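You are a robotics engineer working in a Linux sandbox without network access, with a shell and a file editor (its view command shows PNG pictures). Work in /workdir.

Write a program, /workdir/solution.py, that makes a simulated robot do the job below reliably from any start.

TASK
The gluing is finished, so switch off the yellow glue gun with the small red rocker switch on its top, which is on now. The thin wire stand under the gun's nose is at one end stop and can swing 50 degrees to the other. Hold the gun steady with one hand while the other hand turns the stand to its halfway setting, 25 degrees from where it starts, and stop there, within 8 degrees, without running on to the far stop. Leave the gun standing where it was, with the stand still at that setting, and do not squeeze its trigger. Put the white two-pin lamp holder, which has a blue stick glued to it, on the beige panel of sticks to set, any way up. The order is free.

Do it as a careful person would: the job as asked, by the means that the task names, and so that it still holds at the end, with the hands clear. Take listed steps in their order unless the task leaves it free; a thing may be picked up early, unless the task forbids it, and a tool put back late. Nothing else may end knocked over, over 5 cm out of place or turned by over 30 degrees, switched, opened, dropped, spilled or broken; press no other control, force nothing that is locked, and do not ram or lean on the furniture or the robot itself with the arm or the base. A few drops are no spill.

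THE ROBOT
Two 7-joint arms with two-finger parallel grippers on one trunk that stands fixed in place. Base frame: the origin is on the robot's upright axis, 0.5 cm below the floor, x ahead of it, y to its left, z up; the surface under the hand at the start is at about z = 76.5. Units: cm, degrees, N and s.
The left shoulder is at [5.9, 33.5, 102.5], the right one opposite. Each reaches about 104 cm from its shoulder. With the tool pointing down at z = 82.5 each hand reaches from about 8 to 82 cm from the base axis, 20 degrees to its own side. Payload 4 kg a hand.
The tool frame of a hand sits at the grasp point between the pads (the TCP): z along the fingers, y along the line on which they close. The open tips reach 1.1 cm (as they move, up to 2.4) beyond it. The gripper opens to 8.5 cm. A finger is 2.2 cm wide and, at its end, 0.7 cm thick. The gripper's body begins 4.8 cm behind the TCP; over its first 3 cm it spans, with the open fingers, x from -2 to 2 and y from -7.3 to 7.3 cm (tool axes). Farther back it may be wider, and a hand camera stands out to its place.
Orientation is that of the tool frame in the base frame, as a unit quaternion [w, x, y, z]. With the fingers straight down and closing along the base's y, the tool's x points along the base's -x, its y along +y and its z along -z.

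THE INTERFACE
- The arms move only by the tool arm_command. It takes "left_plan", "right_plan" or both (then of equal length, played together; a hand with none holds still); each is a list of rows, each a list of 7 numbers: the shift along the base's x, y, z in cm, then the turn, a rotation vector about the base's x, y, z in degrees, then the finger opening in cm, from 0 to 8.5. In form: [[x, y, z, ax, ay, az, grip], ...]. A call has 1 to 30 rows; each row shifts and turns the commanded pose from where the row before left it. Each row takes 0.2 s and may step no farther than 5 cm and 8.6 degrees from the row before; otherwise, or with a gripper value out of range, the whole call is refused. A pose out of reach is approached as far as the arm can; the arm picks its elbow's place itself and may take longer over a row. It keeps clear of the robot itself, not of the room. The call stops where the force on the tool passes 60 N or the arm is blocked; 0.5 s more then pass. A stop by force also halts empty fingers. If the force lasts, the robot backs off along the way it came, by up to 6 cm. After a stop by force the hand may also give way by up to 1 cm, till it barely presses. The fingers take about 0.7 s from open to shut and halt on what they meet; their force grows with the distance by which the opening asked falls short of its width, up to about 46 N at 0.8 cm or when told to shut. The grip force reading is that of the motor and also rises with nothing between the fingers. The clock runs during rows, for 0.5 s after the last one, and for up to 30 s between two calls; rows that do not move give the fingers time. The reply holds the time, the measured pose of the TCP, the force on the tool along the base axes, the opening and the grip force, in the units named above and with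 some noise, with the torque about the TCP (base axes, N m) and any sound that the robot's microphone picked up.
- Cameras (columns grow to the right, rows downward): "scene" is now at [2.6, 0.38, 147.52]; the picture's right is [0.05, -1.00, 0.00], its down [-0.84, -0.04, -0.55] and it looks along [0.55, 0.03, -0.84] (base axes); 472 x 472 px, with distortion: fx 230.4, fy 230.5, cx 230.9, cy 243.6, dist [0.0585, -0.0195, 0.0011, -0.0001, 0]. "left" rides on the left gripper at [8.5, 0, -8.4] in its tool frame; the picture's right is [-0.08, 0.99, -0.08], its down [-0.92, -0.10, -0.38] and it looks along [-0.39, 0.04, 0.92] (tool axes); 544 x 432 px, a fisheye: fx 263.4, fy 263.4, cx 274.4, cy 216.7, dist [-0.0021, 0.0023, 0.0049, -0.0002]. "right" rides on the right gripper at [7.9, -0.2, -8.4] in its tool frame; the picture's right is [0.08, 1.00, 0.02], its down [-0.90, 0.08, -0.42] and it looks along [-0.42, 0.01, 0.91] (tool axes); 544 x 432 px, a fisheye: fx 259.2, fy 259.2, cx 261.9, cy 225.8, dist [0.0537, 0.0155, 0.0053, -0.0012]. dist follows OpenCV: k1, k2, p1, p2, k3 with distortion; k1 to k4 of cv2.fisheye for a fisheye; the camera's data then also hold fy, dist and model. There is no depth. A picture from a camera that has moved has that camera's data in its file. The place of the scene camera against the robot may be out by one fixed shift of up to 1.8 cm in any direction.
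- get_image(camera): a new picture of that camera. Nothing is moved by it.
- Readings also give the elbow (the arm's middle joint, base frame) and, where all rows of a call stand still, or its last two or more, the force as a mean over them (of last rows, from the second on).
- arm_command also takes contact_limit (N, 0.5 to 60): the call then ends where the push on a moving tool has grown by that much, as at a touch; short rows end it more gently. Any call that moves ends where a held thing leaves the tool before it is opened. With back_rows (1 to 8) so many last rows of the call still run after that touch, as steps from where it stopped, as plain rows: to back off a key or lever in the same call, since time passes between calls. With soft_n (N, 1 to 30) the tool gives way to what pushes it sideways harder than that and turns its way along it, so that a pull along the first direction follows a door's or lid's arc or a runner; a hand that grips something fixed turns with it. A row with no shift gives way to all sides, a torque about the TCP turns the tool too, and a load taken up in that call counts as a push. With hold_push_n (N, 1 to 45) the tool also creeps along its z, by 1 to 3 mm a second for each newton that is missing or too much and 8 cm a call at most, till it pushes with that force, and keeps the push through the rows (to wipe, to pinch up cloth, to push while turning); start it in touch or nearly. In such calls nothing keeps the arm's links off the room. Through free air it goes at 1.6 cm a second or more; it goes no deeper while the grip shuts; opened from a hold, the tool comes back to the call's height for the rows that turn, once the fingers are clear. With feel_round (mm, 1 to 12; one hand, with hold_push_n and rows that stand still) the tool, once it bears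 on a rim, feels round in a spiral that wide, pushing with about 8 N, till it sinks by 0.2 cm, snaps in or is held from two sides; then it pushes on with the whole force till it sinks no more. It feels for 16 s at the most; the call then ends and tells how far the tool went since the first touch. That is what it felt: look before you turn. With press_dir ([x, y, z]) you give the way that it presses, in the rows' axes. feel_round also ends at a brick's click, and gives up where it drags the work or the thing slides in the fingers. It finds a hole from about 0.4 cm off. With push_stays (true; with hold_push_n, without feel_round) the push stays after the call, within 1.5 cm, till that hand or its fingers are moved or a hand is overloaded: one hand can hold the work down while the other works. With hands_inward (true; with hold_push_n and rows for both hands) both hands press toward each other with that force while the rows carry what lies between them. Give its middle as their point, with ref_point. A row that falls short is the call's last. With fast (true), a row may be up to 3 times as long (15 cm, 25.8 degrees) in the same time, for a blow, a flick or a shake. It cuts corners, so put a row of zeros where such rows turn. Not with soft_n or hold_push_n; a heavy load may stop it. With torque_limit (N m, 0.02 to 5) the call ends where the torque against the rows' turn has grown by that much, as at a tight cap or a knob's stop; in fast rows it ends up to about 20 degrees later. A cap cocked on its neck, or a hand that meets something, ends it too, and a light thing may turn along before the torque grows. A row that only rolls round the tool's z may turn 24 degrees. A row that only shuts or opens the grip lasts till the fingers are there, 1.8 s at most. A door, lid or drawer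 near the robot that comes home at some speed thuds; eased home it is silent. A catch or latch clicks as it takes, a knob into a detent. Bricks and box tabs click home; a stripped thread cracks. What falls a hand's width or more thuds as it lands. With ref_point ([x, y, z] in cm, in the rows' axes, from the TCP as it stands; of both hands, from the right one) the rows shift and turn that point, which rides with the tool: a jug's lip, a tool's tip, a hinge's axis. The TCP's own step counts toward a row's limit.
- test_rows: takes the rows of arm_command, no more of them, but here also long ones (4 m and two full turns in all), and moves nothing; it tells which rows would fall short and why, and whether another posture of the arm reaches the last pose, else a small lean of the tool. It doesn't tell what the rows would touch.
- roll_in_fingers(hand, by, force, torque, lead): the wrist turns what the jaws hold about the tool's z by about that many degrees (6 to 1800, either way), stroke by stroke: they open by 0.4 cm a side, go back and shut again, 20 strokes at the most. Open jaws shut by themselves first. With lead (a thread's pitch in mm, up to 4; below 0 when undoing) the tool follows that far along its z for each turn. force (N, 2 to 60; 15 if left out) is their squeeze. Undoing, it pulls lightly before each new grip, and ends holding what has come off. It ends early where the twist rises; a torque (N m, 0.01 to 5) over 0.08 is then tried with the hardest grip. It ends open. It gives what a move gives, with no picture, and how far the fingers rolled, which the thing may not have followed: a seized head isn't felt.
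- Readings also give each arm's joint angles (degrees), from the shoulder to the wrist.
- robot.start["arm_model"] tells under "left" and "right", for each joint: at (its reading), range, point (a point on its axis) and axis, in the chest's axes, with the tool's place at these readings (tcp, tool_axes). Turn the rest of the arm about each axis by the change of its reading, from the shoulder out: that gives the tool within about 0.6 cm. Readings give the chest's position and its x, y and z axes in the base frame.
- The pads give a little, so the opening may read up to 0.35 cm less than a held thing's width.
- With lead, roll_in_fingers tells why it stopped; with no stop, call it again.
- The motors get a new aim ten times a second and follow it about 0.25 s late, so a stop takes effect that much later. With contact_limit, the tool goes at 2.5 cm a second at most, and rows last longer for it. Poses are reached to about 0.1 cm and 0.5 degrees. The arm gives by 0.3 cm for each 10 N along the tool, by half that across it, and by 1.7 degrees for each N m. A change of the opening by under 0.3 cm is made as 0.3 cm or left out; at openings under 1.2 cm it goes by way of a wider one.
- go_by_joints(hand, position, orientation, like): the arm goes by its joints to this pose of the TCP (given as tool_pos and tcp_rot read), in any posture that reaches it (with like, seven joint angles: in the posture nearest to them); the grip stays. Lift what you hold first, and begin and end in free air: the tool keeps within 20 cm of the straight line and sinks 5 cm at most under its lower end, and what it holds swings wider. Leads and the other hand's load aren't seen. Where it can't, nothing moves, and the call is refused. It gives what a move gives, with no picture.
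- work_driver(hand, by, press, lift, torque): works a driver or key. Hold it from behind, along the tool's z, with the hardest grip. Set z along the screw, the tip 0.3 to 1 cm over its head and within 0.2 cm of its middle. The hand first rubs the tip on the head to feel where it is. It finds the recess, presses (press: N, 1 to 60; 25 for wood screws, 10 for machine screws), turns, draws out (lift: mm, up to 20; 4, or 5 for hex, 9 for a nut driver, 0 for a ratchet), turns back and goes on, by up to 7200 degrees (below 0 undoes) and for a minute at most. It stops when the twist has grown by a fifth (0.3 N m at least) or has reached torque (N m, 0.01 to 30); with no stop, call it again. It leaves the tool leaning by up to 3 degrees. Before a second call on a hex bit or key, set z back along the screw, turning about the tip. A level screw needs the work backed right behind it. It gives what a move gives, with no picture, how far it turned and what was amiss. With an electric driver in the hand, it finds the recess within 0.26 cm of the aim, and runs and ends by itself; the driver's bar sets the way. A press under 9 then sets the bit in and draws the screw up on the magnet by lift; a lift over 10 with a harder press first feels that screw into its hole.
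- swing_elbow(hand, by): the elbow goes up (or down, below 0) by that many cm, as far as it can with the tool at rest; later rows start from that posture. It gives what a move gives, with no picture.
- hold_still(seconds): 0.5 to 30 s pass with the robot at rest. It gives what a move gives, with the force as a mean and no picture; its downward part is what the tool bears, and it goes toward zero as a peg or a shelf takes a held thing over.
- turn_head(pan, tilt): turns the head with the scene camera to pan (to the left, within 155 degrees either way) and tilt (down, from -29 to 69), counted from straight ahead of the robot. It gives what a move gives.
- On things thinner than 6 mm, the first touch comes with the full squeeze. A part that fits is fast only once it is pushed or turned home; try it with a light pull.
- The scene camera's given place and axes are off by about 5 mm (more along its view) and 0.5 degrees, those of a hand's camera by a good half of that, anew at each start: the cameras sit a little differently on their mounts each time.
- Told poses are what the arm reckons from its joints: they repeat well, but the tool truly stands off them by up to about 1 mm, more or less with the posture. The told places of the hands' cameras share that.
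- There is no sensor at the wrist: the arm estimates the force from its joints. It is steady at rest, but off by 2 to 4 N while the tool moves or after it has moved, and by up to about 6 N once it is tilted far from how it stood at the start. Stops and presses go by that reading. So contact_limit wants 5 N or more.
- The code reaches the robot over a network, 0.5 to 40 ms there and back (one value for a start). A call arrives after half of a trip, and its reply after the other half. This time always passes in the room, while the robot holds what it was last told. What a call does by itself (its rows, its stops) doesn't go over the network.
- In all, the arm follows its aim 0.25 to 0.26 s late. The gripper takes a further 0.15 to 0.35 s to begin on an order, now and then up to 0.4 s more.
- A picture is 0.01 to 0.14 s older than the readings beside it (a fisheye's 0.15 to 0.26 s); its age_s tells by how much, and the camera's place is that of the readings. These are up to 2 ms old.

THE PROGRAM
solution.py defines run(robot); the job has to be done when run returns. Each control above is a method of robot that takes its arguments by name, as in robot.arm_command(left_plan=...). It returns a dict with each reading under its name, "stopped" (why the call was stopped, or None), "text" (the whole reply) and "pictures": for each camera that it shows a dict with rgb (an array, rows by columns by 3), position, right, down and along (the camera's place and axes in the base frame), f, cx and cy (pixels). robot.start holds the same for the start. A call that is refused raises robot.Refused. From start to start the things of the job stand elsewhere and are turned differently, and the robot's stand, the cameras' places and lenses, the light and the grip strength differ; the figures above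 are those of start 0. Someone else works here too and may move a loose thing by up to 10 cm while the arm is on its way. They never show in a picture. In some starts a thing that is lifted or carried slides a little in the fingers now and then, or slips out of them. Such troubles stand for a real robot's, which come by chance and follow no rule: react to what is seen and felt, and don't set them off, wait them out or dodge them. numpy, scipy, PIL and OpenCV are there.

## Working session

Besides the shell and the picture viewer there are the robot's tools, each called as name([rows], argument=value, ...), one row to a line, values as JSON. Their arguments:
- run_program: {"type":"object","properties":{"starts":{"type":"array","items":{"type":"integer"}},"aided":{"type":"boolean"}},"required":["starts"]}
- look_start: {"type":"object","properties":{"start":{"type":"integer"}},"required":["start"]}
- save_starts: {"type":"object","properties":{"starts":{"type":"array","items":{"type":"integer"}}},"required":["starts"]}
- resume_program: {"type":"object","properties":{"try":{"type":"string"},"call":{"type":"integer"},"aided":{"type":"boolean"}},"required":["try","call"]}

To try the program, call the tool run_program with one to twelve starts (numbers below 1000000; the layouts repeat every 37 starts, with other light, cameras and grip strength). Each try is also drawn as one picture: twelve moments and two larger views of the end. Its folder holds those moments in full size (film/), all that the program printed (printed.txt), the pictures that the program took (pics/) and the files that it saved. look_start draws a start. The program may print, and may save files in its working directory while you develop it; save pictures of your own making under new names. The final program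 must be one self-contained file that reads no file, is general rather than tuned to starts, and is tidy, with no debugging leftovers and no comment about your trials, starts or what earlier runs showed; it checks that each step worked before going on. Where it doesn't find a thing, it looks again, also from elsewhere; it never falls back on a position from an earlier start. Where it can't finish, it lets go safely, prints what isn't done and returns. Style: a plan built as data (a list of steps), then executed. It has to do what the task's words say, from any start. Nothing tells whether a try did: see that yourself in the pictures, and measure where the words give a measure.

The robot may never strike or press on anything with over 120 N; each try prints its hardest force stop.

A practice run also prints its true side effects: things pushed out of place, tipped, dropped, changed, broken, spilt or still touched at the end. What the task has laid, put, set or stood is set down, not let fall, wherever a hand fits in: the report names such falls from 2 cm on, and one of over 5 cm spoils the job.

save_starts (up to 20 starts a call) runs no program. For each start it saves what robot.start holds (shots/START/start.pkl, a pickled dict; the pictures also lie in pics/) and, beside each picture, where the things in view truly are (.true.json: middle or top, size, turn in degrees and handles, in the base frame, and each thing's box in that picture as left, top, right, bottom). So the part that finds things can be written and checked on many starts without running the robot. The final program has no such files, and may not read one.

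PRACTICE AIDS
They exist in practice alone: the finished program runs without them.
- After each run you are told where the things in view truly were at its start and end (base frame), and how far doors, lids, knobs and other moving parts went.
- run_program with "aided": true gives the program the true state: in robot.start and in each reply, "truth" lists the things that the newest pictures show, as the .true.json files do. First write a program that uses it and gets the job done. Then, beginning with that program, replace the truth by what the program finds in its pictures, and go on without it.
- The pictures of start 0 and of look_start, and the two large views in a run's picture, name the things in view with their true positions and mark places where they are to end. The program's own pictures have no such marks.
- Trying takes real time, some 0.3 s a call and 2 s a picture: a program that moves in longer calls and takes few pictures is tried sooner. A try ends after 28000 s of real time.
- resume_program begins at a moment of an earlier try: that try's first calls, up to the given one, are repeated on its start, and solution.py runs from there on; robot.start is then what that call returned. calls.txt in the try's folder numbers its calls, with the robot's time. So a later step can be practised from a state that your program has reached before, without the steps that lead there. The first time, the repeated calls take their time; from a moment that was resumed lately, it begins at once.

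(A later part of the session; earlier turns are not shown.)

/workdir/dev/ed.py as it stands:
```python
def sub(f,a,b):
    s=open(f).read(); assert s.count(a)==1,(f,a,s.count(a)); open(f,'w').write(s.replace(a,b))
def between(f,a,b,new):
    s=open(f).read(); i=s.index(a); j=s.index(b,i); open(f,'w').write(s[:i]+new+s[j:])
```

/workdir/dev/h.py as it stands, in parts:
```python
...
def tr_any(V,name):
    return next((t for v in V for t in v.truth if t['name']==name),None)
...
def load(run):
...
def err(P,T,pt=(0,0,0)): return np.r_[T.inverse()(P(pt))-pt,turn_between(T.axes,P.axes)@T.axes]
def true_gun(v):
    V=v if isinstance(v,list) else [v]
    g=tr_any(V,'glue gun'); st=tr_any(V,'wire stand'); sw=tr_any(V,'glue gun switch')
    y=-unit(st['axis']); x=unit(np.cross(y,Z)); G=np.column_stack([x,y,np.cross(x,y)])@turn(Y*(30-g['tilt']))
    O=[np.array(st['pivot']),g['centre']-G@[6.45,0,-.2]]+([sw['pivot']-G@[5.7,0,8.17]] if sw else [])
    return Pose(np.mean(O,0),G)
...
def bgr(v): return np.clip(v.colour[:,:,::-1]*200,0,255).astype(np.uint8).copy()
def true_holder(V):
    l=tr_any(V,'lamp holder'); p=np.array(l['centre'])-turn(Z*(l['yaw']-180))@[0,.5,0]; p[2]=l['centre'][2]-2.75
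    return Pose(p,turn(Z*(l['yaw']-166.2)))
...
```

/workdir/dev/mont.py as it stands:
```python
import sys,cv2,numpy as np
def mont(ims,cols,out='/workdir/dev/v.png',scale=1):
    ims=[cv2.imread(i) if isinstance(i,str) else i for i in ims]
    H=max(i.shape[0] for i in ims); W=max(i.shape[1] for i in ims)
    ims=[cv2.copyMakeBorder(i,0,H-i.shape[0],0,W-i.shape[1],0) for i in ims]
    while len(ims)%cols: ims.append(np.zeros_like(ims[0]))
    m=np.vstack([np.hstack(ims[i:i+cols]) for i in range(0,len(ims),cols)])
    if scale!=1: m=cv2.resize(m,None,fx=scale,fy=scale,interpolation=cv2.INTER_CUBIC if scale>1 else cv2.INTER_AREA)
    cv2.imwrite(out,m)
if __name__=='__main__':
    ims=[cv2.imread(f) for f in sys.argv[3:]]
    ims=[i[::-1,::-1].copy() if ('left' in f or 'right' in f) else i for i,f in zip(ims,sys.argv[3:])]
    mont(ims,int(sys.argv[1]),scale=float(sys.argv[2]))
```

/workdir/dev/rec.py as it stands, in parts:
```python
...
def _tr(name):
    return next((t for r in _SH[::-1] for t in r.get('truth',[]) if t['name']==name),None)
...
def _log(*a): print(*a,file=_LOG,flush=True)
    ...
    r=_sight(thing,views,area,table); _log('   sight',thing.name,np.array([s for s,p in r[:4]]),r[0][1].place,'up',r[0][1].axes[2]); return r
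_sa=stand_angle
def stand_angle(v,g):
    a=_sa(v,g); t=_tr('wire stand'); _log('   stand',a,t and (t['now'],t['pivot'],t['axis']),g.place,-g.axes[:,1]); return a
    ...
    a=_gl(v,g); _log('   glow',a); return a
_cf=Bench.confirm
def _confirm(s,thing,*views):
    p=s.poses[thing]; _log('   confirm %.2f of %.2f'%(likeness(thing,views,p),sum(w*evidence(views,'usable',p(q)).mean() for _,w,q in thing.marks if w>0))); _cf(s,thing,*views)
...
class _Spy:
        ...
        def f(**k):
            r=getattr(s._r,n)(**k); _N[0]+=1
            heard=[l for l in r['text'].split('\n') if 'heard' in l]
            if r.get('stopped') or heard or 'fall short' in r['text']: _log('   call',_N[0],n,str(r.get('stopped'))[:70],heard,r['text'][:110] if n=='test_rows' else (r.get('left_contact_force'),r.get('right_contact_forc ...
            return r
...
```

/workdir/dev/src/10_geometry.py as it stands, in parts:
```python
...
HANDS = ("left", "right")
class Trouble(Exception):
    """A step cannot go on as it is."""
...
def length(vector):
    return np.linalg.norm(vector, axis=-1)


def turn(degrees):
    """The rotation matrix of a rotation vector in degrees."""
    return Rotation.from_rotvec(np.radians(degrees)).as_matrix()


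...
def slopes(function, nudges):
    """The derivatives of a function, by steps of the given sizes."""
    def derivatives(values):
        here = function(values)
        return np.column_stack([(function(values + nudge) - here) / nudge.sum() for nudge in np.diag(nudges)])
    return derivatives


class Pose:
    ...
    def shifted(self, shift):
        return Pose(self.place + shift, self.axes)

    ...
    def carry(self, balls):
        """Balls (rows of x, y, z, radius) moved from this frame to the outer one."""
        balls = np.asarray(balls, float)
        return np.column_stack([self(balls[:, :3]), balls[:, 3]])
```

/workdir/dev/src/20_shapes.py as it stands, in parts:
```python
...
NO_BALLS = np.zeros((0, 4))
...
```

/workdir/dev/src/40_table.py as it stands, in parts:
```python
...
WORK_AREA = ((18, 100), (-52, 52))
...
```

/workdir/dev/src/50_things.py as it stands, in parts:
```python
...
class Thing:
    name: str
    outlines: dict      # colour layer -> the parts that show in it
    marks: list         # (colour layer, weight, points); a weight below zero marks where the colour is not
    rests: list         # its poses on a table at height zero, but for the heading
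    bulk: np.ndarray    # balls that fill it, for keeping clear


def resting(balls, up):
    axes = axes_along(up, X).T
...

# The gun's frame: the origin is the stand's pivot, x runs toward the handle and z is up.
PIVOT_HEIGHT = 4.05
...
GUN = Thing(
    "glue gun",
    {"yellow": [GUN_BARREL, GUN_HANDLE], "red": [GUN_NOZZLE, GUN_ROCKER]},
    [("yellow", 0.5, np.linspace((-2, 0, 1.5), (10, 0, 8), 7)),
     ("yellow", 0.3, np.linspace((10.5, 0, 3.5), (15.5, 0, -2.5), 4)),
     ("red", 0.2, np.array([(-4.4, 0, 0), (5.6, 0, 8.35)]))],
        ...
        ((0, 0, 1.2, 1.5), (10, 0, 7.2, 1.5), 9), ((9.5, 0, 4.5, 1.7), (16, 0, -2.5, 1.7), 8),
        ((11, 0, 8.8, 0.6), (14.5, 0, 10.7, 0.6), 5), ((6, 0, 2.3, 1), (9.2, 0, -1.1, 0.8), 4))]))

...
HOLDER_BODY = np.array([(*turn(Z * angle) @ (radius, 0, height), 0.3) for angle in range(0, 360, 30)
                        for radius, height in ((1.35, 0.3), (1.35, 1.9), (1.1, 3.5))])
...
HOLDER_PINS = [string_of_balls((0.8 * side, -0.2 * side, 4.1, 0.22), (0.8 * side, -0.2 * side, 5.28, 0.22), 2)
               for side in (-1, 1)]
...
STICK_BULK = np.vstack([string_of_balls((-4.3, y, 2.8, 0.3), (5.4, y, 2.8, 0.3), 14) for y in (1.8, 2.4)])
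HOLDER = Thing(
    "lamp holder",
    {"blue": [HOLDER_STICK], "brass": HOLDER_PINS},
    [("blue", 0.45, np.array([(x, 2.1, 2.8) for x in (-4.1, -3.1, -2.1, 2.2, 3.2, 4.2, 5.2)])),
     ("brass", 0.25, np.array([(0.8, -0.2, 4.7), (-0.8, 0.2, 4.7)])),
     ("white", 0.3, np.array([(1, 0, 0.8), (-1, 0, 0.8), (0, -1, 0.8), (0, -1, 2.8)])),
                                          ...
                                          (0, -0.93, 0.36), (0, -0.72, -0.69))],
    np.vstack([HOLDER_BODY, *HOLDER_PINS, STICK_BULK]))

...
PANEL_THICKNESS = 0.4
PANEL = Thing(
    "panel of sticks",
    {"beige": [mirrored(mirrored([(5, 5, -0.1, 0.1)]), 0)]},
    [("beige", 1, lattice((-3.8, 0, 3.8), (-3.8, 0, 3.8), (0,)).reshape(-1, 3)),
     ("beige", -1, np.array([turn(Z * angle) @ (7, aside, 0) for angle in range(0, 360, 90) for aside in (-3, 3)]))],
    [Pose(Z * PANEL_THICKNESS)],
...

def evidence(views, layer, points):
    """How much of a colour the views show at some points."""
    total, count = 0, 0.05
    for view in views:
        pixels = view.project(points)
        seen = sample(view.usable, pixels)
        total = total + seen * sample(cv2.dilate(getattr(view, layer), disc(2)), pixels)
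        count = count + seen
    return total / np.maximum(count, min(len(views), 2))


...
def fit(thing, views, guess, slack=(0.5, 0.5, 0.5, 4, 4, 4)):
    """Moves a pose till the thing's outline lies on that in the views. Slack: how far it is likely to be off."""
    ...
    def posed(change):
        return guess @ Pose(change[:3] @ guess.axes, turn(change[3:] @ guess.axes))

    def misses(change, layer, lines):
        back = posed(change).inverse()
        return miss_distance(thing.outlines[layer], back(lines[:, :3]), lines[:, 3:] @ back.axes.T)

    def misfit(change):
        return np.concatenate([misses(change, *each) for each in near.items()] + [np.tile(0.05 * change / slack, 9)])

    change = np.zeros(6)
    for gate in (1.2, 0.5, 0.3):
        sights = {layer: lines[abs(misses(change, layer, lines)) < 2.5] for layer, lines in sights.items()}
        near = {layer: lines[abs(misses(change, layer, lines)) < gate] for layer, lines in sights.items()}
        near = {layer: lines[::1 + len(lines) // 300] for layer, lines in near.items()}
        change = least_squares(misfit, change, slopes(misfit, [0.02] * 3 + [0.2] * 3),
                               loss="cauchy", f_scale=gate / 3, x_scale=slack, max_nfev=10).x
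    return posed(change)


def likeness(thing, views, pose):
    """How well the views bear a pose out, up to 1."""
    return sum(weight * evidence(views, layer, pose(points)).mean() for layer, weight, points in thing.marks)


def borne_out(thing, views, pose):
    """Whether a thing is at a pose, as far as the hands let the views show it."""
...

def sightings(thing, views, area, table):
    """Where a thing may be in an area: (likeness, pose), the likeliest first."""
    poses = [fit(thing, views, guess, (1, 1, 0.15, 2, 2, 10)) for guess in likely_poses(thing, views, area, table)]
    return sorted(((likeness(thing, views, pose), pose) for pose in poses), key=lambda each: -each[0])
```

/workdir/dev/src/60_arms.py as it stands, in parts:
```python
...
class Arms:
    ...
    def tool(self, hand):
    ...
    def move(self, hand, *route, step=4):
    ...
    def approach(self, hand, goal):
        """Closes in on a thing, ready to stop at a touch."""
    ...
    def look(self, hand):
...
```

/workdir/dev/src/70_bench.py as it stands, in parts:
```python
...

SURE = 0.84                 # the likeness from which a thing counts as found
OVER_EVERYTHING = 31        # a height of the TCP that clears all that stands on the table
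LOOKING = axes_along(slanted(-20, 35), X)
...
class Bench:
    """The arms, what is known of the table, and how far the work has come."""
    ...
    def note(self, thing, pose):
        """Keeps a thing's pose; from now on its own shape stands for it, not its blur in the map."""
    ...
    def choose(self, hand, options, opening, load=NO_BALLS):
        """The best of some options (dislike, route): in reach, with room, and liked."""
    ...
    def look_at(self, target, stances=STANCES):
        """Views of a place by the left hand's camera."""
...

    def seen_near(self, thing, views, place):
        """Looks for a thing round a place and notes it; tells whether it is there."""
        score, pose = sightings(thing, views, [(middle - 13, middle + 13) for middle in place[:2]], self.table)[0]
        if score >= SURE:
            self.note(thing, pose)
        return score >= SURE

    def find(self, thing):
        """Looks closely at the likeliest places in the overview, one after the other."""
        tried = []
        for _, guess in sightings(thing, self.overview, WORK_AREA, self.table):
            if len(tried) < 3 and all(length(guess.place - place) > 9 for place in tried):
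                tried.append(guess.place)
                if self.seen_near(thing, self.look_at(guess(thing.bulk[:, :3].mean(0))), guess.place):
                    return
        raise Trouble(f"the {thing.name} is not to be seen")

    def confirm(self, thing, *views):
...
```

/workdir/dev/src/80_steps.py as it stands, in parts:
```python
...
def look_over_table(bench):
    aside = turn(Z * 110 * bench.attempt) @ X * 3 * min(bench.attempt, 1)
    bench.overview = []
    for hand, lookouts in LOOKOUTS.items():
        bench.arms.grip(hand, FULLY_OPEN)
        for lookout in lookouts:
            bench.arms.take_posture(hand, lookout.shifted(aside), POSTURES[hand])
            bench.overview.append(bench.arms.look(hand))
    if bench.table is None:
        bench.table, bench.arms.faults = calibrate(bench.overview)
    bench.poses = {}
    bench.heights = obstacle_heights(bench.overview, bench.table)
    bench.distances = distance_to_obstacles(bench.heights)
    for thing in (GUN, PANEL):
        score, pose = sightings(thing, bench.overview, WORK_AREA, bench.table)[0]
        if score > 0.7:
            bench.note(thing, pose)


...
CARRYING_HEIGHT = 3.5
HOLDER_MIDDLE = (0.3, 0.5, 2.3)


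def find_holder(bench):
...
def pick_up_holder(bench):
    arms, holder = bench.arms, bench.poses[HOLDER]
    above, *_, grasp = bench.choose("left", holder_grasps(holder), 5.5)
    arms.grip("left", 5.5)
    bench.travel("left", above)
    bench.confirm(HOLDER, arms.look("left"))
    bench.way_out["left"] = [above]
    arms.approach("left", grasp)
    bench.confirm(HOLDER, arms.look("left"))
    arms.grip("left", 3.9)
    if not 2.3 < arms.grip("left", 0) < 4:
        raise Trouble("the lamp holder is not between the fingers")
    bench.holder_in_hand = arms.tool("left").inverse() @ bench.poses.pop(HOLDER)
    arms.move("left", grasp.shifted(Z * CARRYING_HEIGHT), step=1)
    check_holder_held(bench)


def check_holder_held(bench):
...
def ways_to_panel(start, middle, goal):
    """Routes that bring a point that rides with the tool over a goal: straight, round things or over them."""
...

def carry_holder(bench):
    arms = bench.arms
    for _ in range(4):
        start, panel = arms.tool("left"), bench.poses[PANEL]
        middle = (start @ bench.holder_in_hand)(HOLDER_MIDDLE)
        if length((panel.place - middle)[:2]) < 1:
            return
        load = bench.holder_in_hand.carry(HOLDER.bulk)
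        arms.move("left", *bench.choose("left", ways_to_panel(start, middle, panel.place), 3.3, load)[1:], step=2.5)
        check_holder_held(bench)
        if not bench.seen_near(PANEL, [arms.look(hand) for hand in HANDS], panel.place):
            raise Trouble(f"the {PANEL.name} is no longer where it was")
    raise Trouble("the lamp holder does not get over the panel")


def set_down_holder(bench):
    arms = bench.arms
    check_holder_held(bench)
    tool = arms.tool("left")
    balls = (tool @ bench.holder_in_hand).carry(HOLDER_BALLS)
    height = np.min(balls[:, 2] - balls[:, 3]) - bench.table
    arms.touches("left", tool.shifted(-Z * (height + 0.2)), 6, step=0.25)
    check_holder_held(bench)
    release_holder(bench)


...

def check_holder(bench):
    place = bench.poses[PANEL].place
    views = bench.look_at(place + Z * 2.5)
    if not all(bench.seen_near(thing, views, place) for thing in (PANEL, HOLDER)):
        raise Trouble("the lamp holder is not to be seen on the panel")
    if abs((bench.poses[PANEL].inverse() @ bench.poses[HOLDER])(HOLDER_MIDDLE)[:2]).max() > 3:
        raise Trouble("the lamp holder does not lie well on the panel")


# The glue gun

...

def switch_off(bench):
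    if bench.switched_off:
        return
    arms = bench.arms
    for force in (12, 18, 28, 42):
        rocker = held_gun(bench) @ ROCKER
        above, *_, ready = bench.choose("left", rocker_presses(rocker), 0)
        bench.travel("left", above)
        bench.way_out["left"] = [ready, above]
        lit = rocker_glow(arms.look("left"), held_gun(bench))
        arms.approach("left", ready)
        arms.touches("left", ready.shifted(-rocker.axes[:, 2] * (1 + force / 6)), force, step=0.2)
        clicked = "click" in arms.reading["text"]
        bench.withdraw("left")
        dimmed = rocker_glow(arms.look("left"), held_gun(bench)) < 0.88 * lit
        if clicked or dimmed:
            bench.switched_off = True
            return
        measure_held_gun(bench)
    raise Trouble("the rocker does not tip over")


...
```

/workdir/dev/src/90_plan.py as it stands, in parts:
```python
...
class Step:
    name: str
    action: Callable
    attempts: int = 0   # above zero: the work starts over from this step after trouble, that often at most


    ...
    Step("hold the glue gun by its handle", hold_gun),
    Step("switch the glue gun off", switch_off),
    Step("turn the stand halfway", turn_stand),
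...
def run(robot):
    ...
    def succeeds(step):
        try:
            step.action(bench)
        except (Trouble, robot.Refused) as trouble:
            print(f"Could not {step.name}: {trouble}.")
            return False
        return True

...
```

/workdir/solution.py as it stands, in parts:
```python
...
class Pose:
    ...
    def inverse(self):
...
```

```bash
cd /workdir; cut -c1-190 runs/018_start2/log.txt
```

```text
== raise the hands t 0.0 shot 0 call 0
   cpu 0.0 w 8.53 8.53 [-20   2   1  99 -25  60  27] [-36  24  -8  72 -31  87 -54]
== look for the lamp holder and the panel t 18.9 shot 0 call 4
   sight glue gun [0.94 0.78] [86.45 -1.56 80.56] up [-0.   -0.02  1.  ]
   sight panel of sticks [0.97 0.97] [ 48.75 -12.87  77.01] up [0.03 0.01 1.  ]
   cpu 7.9 w 8.53 8.53 [-16   1   5  99 -25  60  27] [-36  24  -8  72 -32  87 -54]
   table 76.62816542130098
== look closely at the lamp holder t 48.9 shot 8 call 28
   sight lamp holder [0.81 0.66 0.63 0.63] [78.16 15.02 76.49] up [ 0.01 -0.03  1.  ]
   sight lamp holder [0.98 0.74 0.69 0.66] [78.15 14.9  76.63] up [ 0.01 -0.03  1.  ]
   cpu 11.2 w 8.53 8.53 [ 12  38   1  93 -21  16   3] [-36  24  -8  72 -32  87 -54]
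== pick up the lamp holder t 71.3 shot 11 call 43
   choose pick_up_holder dislike 3.03 crowd 0.00 [77.99 14.67 79.83] hd 0 tilt 6 top 11.2
   confirm 0.95 of 0.95
   confirm 0.52 of 0.65
   cpu 0.3 w 3.28 8.53 [ 13  72 -10  21  11  82  75] [-36  24  -8  72 -32  87 -54]
== carry the lamp holder over the panel t 91.2 shot 13 call 55
   choose carry_holder dislike 0.00 crowd 0.01 [ 48.27 -13.59  83.27] hd -2 tilt 5 top 6.6
   sight panel of sticks [0.69 0.62] [ 48.44 -13.66  78.05] up [-0.    0.11  0.99]
!! Trouble('the panel of sticks is no longer where it was')
   cpu 0.7 w 3.28 8.53 [46 52 -7 66 11 59 36] [-36  24  -8  72 -32  87 -54]
   call 62 arm_command stopped in row 15 (left hand): the force on the tool changed by as muc [] ([0.1, 1.1, -0.4], [1.1, 0.5, 2.2])
== look for the lamp holder and the panel t 110.7 shot 15 call 69
   sight glue gun [0.94 0.79] [86.5  -1.63 80.47] up [ 0.   -0.02  1.  ]
   sight panel of sticks [0.87 0.87] [ 48.74 -12.88  77.  ] up [ 0.02 -0.02  1.  ]
   cpu 3.7 w 8.53 8.53 [-19   2   8  99 -26  63  32] [-34  21  -8  77 -32  84 -55]
   table 76.62816542130098
== look closely at the lamp holder t 141.7 shot 23 call 94
   sight lamp holder [0.88 0.65 0.65 0.63] [ 48.43 -13.54  76.91] up [ 0.   -0.04  1.  ]
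   sight lamp holder [0.94 0.72 0.68 0.66] [ 48.42 -13.5   77.  ] up [ 0.01 -0.03  1.  ]
   cpu 11.3 w 8.53 8.53 [  33   40  -47  105   82   53 -130] [-34  21  -8  77 -32  84 -55]
== pick up the lamp holder t 163.0 shot 26 call 109
   choose pick_up_holder dislike 2.52 crowd 0.00 [ 48.4  -13.74  80.21] hd 0 tilt 0 top 11.6
   confirm 0.95 of 0.95
   confirm 0.47 of 0.65
   cpu 0.3 w 3.25 8.53 [ 25  70 -69  57  62  84  13] [-34  21  -8  77 -32  84 -55]
== carry the lamp holder over the panel t 182.3 shot 28 call 121
   cpu 0.0 w 3.25 8.53 [ 25  70 -69  57  62  84  13] [-34  21  -8  77 -32  84 -55]
== set the lamp holder down on the panel t 182.3 shot 28 call 121
   call 122 arm_command stopped in row 16 (left hand): the force on the tool changed by as muc [] ([-0.9, 1.1, -0.2], [2.2, 0.6, 0.4])
   cpu 0.0 w 5.48 8.53 [ 27  66 -70  53  59  90  16] [-34  21  -8  77 -32  84 -55]
== check that the lamp holder lies on the panel t 190.8 shot 28 call 125
   sight panel of sticks [0.85 0.85] [ 47.66 -12.92  77.57] up [-0.06 -0.15  0.99]
   sight lamp holder [0.95 0.67 0.66 0.66] [ 48.4  -13.54  77.04] up [ 0.01 -0.03  1.  ]
   cpu 4.1 w 5.48 8.53 [  47   33  -24  105   71   39 -124] [-34  21  -8  77 -32  84 -55]
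== look for the glue gun t 210.5 shot 31 call 144
   sight glue gun [0.94 0.78] [86.47 -1.58 80.53] up [-0.01 -0.02  1.  ]
   sight panel of sticks [0.84 0.83] [ 48.67 -13.06  76.86] up [ 0.06 -0.01  1.  ]
   cpu 3.4 w 8.53 8.53 [-17   2   4  99 -25  60  27] [-36  25  -8  72 -32  87 -54]
   table 76.62816542130098
== look closely at the glue gun t 243.4 shot 39 call 169
   sight glue gun [0.94 0.78] [86.47 -1.58 80.53] up [-0.01 -0.02  1.  ]
   sight glue gun [0.98 0.84] [86.4  -1.59 80.67] up [ 0.   -0.02  1.  ]
   cpu 3.5 w 8.53 8.53 [ 33  56   5  44   3  46 -37] [-36  25  -8  72 -32  87 -54]
== hold the glue gun by its handle t 258.8 shot 42 call 184
   choose hold_gun dislike 4.00 crowd 0.02 [ 85.26 -15.47  81.24] hd 69 tilt 39 top 12.3
   confirm 0.95 of 0.95
   confirm 0.93 of 0.95
   confirm 0.88 of 0.88
   stand 2.0 (-0.0, [87.2, -1.9, 80.7], [-0.99, 0.14, -0.03]) [87.2  -1.72 80.7 ] [-0.99  0.14 -0.02]
   stand 1.0 (-0.0, [87.2, -1.9, 80.7], [-0.99, 0.14, -0.03]) [87.2  -1.72 80.7 ] [-0.99  0.14 -0.02]
   stand 1.25 (-0.0, [87.2, -1.9, 80.7], [-0.99, 0.14, -0.03]) [87.2  -1.72 80.7 ] [-0.99  0.14 -0.02]
   cpu 1.3 w 0.0 2.92 [ 30  53   4  49   3  43 -34] [ -1  79  -3  21 -36  69 -90]
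== switch the glue gun off t 284.4 shot 47 call 211
   choose switch_off dislike 0.33 crowd 0.00 [86.17 -4.69 91.76] hd -54 tilt 47 top 19.2
   glow 0.9036269
   call 218 arm_command stopped in row 15 (left hand): the force on the tool changed by as muc ['heard: click'] ([0.0, 4.0, 1.4], [0.2, 0.3, 2.0])
   glow 0.7791992
   cpu 0.1 w 0.0 2.92 [  6  60 -24  45 -14  40  -5] [ -1  79  -3  20 -36  70 -91]
== turn the stand halfway t 297.9 shot 49 call 221
   confirm 0.89 of 0.89
   stand 1.5 (0.0, [87.4, -2.1, 81.1], [-0.99, 0.15, -0.03]) [87.36 -1.89 81.08] [-0.99  0.15 -0.02]
   stand 2.5 (0.0, [87.4, -2.1, 81.1], [-0.99, 0.15, -0.03]) [87.36 -1.89 81.08] [-0.99  0.15 -0.02]
   stand 0.5 (0.0, [87.4, -2.1, 81.1], [-0.99, 0.15, -0.03]) [87.36 -1.89 81.08] [-0.99  0.15 -0.02]
   choose sweep_stand dislike 0.00 crowd 0.00 [83.55 -0.4  79.82] hd -34 tilt 38 top 8.8
   confirm 0.63 of 0.65
   stand 5.25 (5.6, [87.1, -2.0, 81.2], [-0.99, 0.14, -0.03]) [87.08 -1.84 81.12] [-0.99  0.13 -0.02]
   confirm 0.64 of 0.65
   stand 13.5 (14.9, [87.1, -2.0, 81.1], [-0.99, 0.14, -0.03]) [87.11 -1.84 81.12] [-0.99  0.13 -0.02]
   confirm 0.64 of 0.65
   stand 26.25 (23.9, [87.1, -2.0, 81.1], [-0.99, 0.14, -0.03]) [87.09 -1.83 81.12] [-0.99  0.13 -0.02]
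   confirm 0.87 of 0.88
   stand 25.0 (23.9, [87.3, -2.1, 81.3], [-0.99, 0.15, -0.03]) [87.25 -1.93 81.3 ] [-0.99  0.15 -0.02]
   stand 25.5 (23.9, [87.3, -2.1, 81.3], [-0.99, 0.15, -0.03]) [87.25 -1.93 81.3 ] [-0.99  0.15 -0.02]
   stand 25.25 (23.9, [87.3, -2.1, 81.3], [-0.99, 0.15, -0.03]) [87.25 -1.93 81.3 ] [-0.99  0.15 -0.02]
   cpu 3.2 w 0.0 2.92 [ 30  54   5  47   2  45 -33] [ -2  79  -4  22 -37  69 -88]
== let go of the glue gun t 340.1 shot 58 call 271
   cpu 0.0 w 0.0 6.56 [ 30  54   5  47   2  45 -33] [ -7  62  -5  47 -37  59 -82]
== check that the gun stands with its stand halfway t 347.8 shot 58 call 275
   sight glue gun [0.97 0.85] [87.17 -1.55 80.39] up [ 0.02 -0.    1.  ]
   stand 23.75 (25.1, [87.2, -1.7, 80.3], [-0.99, 0.13, 0.0]) [87.17 -1.55 80.39] [-0.99  0.13  0.  ]
   stand 25.25 (25.1, [87.2, -1.7, 80.3], [-0.99, 0.13, 0.0]) [87.17 -1.55 80.39] [-0.99  0.13  0.  ]
   stand 25.0 (25.1, [87.2, -1.7, 80.3], [-0.99, 0.13, 0.0]) [87.17 -1.55 80.39] [-0.99  0.13  0.  ]
   cpu 2.1 w 0.0 6.56 [ 30  54   5  48   1  44 -33] [ -7  62  -5  47 -37  59 -82]
== take the hands away t 365.0 shot 61 call 294
   cpu 0.0 w 0.0 6.56 [-22   2  -1  99 -24  60  27] [-35  24  -7  72 -32  87 -54]
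```

```bash
cd /workdir/dev; cat > t16.py <<'E'
from h import *
ims=[]
def lay(v,l):
    im=bgr(v); m=getattr(v,l); im[v.usable<.5]//=2; im[v.usable<.5]+=np.array([40,0,40],np.uint8)
    cv2.drawContours(im,cv2.findContours((m>.5).astype(np.uint8),1,1)[0],-1,(0,255,0),1); return cv2.resize(im,None,fx=.85,fy=.85,interpolation=cv2.INTER_AREA)
if __name__=='__main__':
  V=load('018_start7'); W=load('018_start2')
  mont([lay(V[27],'blue'),lay(V[13],'beige'),lay(V[14],'beige'),lay(W[12],'blue'),lay(W[13],'beige'),lay(W[14],'beige'),lay(V[54],'beige'),lay(V[55],'beige'),lay(V[56],'beige')],3)
E
python t16.py
```

```text
(no output)
```

View /workdir/dev/v.png

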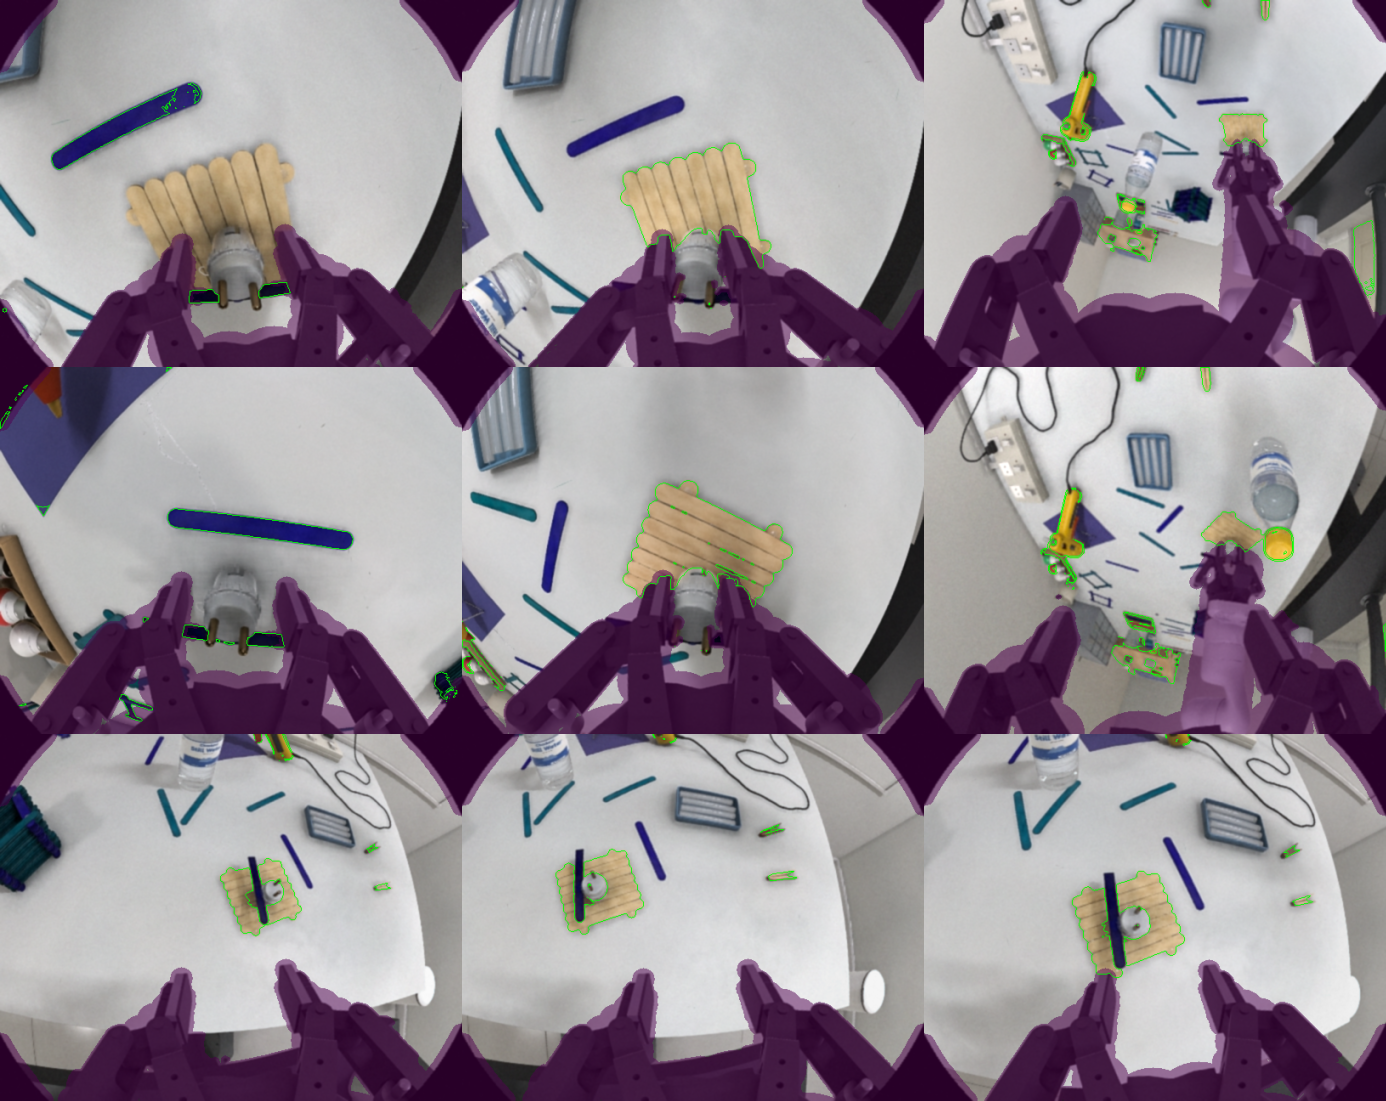

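```bash
cd /workdir/dev; cat > t17.py <<'E'
from h import *
for r,sets in (('018_start7',((8,12),(23,27))),('018_start2',((8,12),(23,27)))):
    V=load(r)
    for a,b in sets:
        T=true_holder(V[a:a+3]); H=fit(HOLDER,V[a:a+3],T); print(err(H,T,(0,0,4.7)),err(fit(HOLDER,[V[b]],H),H,(0,0,4.7)))
        for l,w,p in HOLDER.marks: print('  ',l,w,evidence([V[b]],l,H(p)),evidence([V[b]],'usable',H(p)))
E
python t17.py
```

```text
[-0.04  0.05 -0.05 -2.27 -0.82  0.19] [ 0.    0.08 -0.07  1.87  0.43 -1.09]
   blue 0.45 [0.   0.   0.95 0.95 0.   0.   0.  ] [0.   0.   0.95 0.95 0.   0.   0.  ]
   brass 0.25 [0.51 0.09] [0.95 0.95]
   white 0.3 [0.95 0.95 0.95 0.95] [0.95 0.95 0.95 0.95]
   blue -0.15 [0. 0.] [0. 0.]
   brass -0.25 [0. 0. 0.] [0.   0.95 0.95]
[-0.01  0.05  0.01 -2.44 -0.5  -0.29] [ 0.15 -3.36  2.35  3.03 -1.85 -4.49]
   blue 0.45 [0.   0.   0.95 0.95 0.   0.   0.  ] [0.   0.   0.95 0.95 0.   0.   0.  ]
   brass 0.25 [0.   0.38] [0.95 0.95]
   white 0.3 [0.95 0.95 0.95 0.95] [0.95 0.95 0.95 0.95]
   blue -0.15 [0. 0.] [0. 0.]
   brass -0.25 [0. 0. 0.] [0.   0.95 0.95]
[ 0.05  0.15  0.07 -2.   -0.59  0.19] [ 0.05 -0.11  0.06  2.24  0.8   0.14]
   blue 0.45 [0.   0.   0.95 0.95 0.   0.   0.  ] [0.   0.   0.95 0.95 0.   0.   0.  ]
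   brass 0.25 [0.69 0.2 ] [0.95 0.95]
   white 0.3 [0.95 0.95 0.95 0.95] [0.95 0.95 0.95 0.95]
   blue -0.15 [0. 0.] [0. 0.]
   brass -0.25 [0. 0. 0.] [0.   0.95 0.95]
[ 0.01  0.04  0.07 -2.14 -0.58 -0.15] [ 0.31 -3.18  2.53  1.04  1.56  1.42]
   blue 0.45 [0.   0.   0.95 0.95 0.   0.   0.  ] [0.   0.   0.95 0.95 0.   0.   0.  ]
   brass 0.25 [0.31 0.31] [0.95 0.95]
   white 0.3 [0.95 0.95 0.95 0.95] [0.95 0.95 0.95 0.95]
   blue -0.15 [0. 0.] [0. 0.]
   brass -0.25 [0. 0. 0.] [0.   0.   0.95]
```

```bash
cd /workdir/dev; python - <<'E'
from ed import *
A='src/60_arms.py'; B='src/70_bench.py'; S='src/80_steps.py'; T='src/50_things.py'
sub(T,'''for keeping clear
''','''for keeping clear
    sure: float         # the likeness from which it counts as found
    slack: tuple = (1, 1, 0.15, 2, 2, 10)  # how far it may be off a pose at rest, in place and turn
''')
sub(T,'(9.2, 0, -1.1, 0.8), 4))]))','(9.2, 0, -1.1, 0.8), 4))]),\n    sure=0.84)')
sub(T,'np.vstack([HOLDER_BODY, *HOLDER_PINS, STICK_BULK]))','np.vstack([HOLDER_BODY, *HOLDER_PINS, STICK_BULK]),\n    sure=0.86)')
between(T,'    [("beige", 1, lattice','def evidence','''    [("beige", 1, all_round((4.1, 0, 0), (4.1, 2.2, 0), (4.1, -2.2, 0), (4.1, 4.1, 0))),
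     ("beige", -1, all_round((6.7, -2, 0), (6.7, 2, 0)))],
    [Pose(Z * PANEL_THICKNESS)],
    NO_BALLS,
    sure=0.65,
    slack=(1, 1, 0.01, 0.1, 0.1, 10))


''')
sub(T,"# The gun's frame","""def all_round(*points):
    return np.vstack([np.array(points) @ turn(Z * angle) for angle in range(0, 360, 90)])


# The gun's frame""")
between(T,'''    def misfit(change):
        return np.concatenate''','def likeness','''    def misfit(change):
        off = np.concatenate([misses(change, *each) for each in near.items()]) * 3 / gate
        return np.r_[np.sign(off) * np.sqrt(np.log1p(off ** 2)), 1.5 * change / slack]

    change = np.zeros(6)
    for gate in (1.2, 0.5, 0.3):
        sights = {layer: lines[abs(misses(change, layer, lines)) < 2.5] for layer, lines in sights.items()}
        near = {layer: lines[abs(misses(change, layer, lines)) < gate] for layer, lines in sights.items()}
        near = {layer: lines[::1 + len(lines) // 300] for layer, lines in near.items()}
        change = least_squares(misfit, change, slopes(misfit, [0.02] * 3 + [0.2] * 3), x_scale=slack, max_nfev=10).x
    return posed(change)


''')
sub(T,'guess, (1, 1, 0.15, 2, 2, 10))','guess, thing.slack)')
sub(B,'SURE = 0.84                 # the likeness from which a thing counts as found\n','')
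between(B,'    def seen_near','    def find','''    def seen_near(self, thing, views, place, sure=None):
        """Looks for a thing round a place and notes it; tells whether it is there."""
        score, pose = sightings(thing, views, [(middle - 13, middle + 13) for middle in place[:2]], self.table)[0]
        found = score >= (sure or thing.sure)
        if found:
            self.note(thing, pose)
        return found

''')
sub(S,'''    arms.approach("left", grasp)
    bench.confirm(HOLDER, arms.look("left"))
''','''    arms.approach("left", grasp)
''')
sub(S,'if score > 0.7:','if score > 0.85 * thing.sure:')
between(S,'def carry_holder','def set_down_holder','''def carry_holder(bench):
    arms, load = bench.arms, bench.holder_in_hand.carry(HOLDER.bulk)
    for _ in range(4):
        start, panel = arms.tool("left"), bench.poses[PANEL]
        ways = ways_to_panel(start, (start @ bench.holder_in_hand)(HOLDER_MIDDLE), panel.place)
        arms.move("left", *bench.choose("left", ways, 3.3, load)[1:], step=2.5)
        check_holder_held(bench)
        views = [arms.look(hand) for hand in HANDS]
        if borne_out(PANEL, views, panel):
            return
        if not bench.seen_near(PANEL, views, panel.place, sure=0.3):
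            break
    raise Trouble(f"the {PANEL.name} is no longer where it was")


''')
sub('rec.py','''_cf=Bench.confirm
''','''_bo=borne_out
''')
between('rec.py','def _confirm','_ch=','''def borne_out(thing,views,p):
    _log('   confirm',thing.name,'%.2f of %.2f'%(likeness(thing,views,p),sum(w*evidence(views,'usable',p(q)).mean() for _,w,q in thing.marks if w>0))); return _bo(thing,views,p)
''')
between('rec.py','_sa=stand_angle','_gl=','''_rs=read_stand
def read_stand(b,views):
    g=b.poses[GUN]; t=_tr('wire stand'); _log('   stand',[(a:=stand_angle(v,g)) and float(a) for v in views],t and t['now'],t and g.place-t['pivot']); _rs(b,views)
''')
E
cat > t18.py <<'E'
from h import *
for r in RUNS:
    V=load(r); H=true_holder(V[12:15]); G=true_gun(V[8:12]); ar=lambda p:[(m-13,m+13) for m in p.place[:2]]
    s=sightings(HOLDER,V[12:15],ar(H),V.table); f=sightings(HOLDER,V[:8],WORK_AREA,V.table); g=sightings(GUN,V[8:11],ar(G),V.table); p=sightings(PANEL,V[:8],WORK_AREA,V.table)
    print(r,np.array([s[0][0],s[1][0],f[0][0],f[1][0],g[0][0],p[0][0]]),err(s[0][1],H,(0,0,3))[:3],length(f[0][1].place-H.place).round(1),err(g[0][1],G),p[0][1].place-tr_any(V,'stick panel')['centre'])
for r,k in (('018_start7',54),('018_start2',28)):
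    V=load(r); W=V[k:k+3]; H=true_holder(W); s=sightings(HOLDER,W,ar(H),V.table); p=sightings(PANEL,W,ar(H),V.table); q=sightings(PANEL,V[13:15],ar(H),V.table); c=tr_any(V,'stick panel')['centre']
    print(np.array([s[0][0],s[1][0],p[0][0],q[0][0]]),err(s[0][1],H,(0,0,3)),p[0][1].place-c,q[0][1].place-c,[[int(borne_out(PANEL,V[13:15],p[0][1].shifted(d*u))) for d in(0,1,2,3,4)] for u in(X,-X,Y,-Y)])
E
python t18.py
```

```text
010_start2 [0.98 0.74 0.79 0.66 0.98 0.96] [0.11 0.14 0.13] 0.2 [-0.09 -0.01  0.11 -0.09  0.52  0.14] [ 0.5  -0.13  0.15]
010_start3 [0.98 0.74 0.68 0.65 0.96 0.98] [0.1  0.07 0.06] 0.2 [-0.11  0.01 -0.09 -0.15  0.55  0.27] [0.47 0.13 0.21]
010_start13 [0.98 0.74 0.76 0.67 0.97 0.9 ] [ 0.11  0.05 -0.2 ] 0.2 [-0.14 -0.02 -0.17 -0.32  0.85  0.5 ] [ 0.12 -0.41  0.24]
010_start16 [0.98 0.74 0.83 0.68 0.96 0.98] [ 0.01  0.02 -0.04] 0.1 [-0.08 -0.1  -0.06 -0.24  0.62  0.49] [ 0.03 -0.19  0.27]
010_start21 [0.98 0.74 0.78 0.66 0.97 0.96] [-0.1  -0.02  0.02] 0.1 [ 0.   -0.11 -0.01 -0.14  0.31  0.09] [-0.34 -0.19  0.2 ]
010_start26 [0.98 0.74 0.74 0.68 0.96 0.99] [ 0.01  0.02 -0.08] 0.2 [-0.03 -0.01 -0.11 -0.41  0.33  0.18] [ 0.27 -0.14  0.26]
010_start35 [0.98 0.74 0.76 0.68 0.98 0.92] [ 0.01 -0.04 -0.01] 0.0 [-0.   -0.1  -0.01 -0.07  0.2   0.16] [-0.42  0.5   0.24]
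[0.95 0.69 0.96 0.72] [ 0.03 -0.01 -0.1  -1.12 -0.52 -0.26] [-0.16  0.09  0.22] [ 0.4  -0.34  0.22] [[1, 1, 0, 0, 0], [1, 0, 0, 0, 0], [1, 0, 0, 0, 0], [1, 1, 1, 0, 0]]
[0.95 0.68 0.95 0.66] [ 0.01  0.03  0.05 -0.95 -0.44  0.52] [-0.31  0.47  0.23] [0.71 0.12 0.22] [[1, 1, 0, 0, 0], [1, 0, 0, 0, 0], [1, 0, 0, 0, 0], [1, 1, 0, 0, 0]]
```

```bash
cd /workdir/dev; python - <<'E'
from ed import *
A='src/60_arms.py'; B='src/70_bench.py'; S='src/80_steps.py'; T='src/50_things.py'; P='src/90_plan.py'
sub(S,'''        views = [arms.look(hand) for hand in HANDS]
        if borne_out(PANEL, views, panel):
            return
        if not bench.seen_near(PANEL, views, panel.place, sure=0.3):
            break
''','''        if not bench.seen_near(PANEL, [arms.look(hand) for hand in HANDS], panel.place, PANEL_UNDER_HAND):
            break
        if length(bench.poses[PANEL].place - panel.place) < 1.5:
            return
''')
sub(S,'HOLDER_MIDDLE = (0.3, 0.5, 2.3)\n','HOLDER_MIDDLE = (0.3, 0.5, 2.3)\nPANEL_UNDER_HAND = 0.22     # the likeness that is left to the panel while the hand hides much of it\n')
between(S,'def check_holder(bench)','# The glue gun','''def holder_on_panel(bench):
    return HOLDER in bench.poses and all(abs((bench.poses[PANEL].inverse() @ bench.poses[HOLDER])(HOLDER_MIDDLE)[:2]) < 3)


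def check_holder(bench):
    place = bench.poses[PANEL].place
    views = bench.look_at(place + Z * 2.5)
    if not all(bench.seen_near(thing, views, place) for thing in (PANEL, HOLDER)) or not holder_on_panel(bench):
        raise Trouble("the lamp holder is not to be seen well inside the panel's edges")


''')
sub(S,'''    if bench.switched_off:
        return
''','')
sub(S,'def switch_off(bench):','''def switched_off(bench):
    return bench.switched_off


def switch_off(bench):''')
sub(P,'''    attempts: int = 0   # above zero: the work starts over from this step after trouble, that often at most
''','''    attempts: int = 0           # above zero: after trouble the work starts over from here, that often in all
    unless: Callable = None     # tells when the step has nothing left to do
''')
for n in('pick_up_holder','carry_holder','set_down_holder'): sub(P,n+')',n+', unless=holder_on_panel)')
sub(P,'switch_off)','switch_off, unless=switched_off)')
sub(P,'            step.action(bench)\n','            if not (step.unless and step.unless(bench)):\n                step.action(bench)\n')
E
cat src/*.py rec.py > ../solution.py; python -c "import ast;ast.parse(open('../solution.py').read())"
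```

```text
(no output)
```

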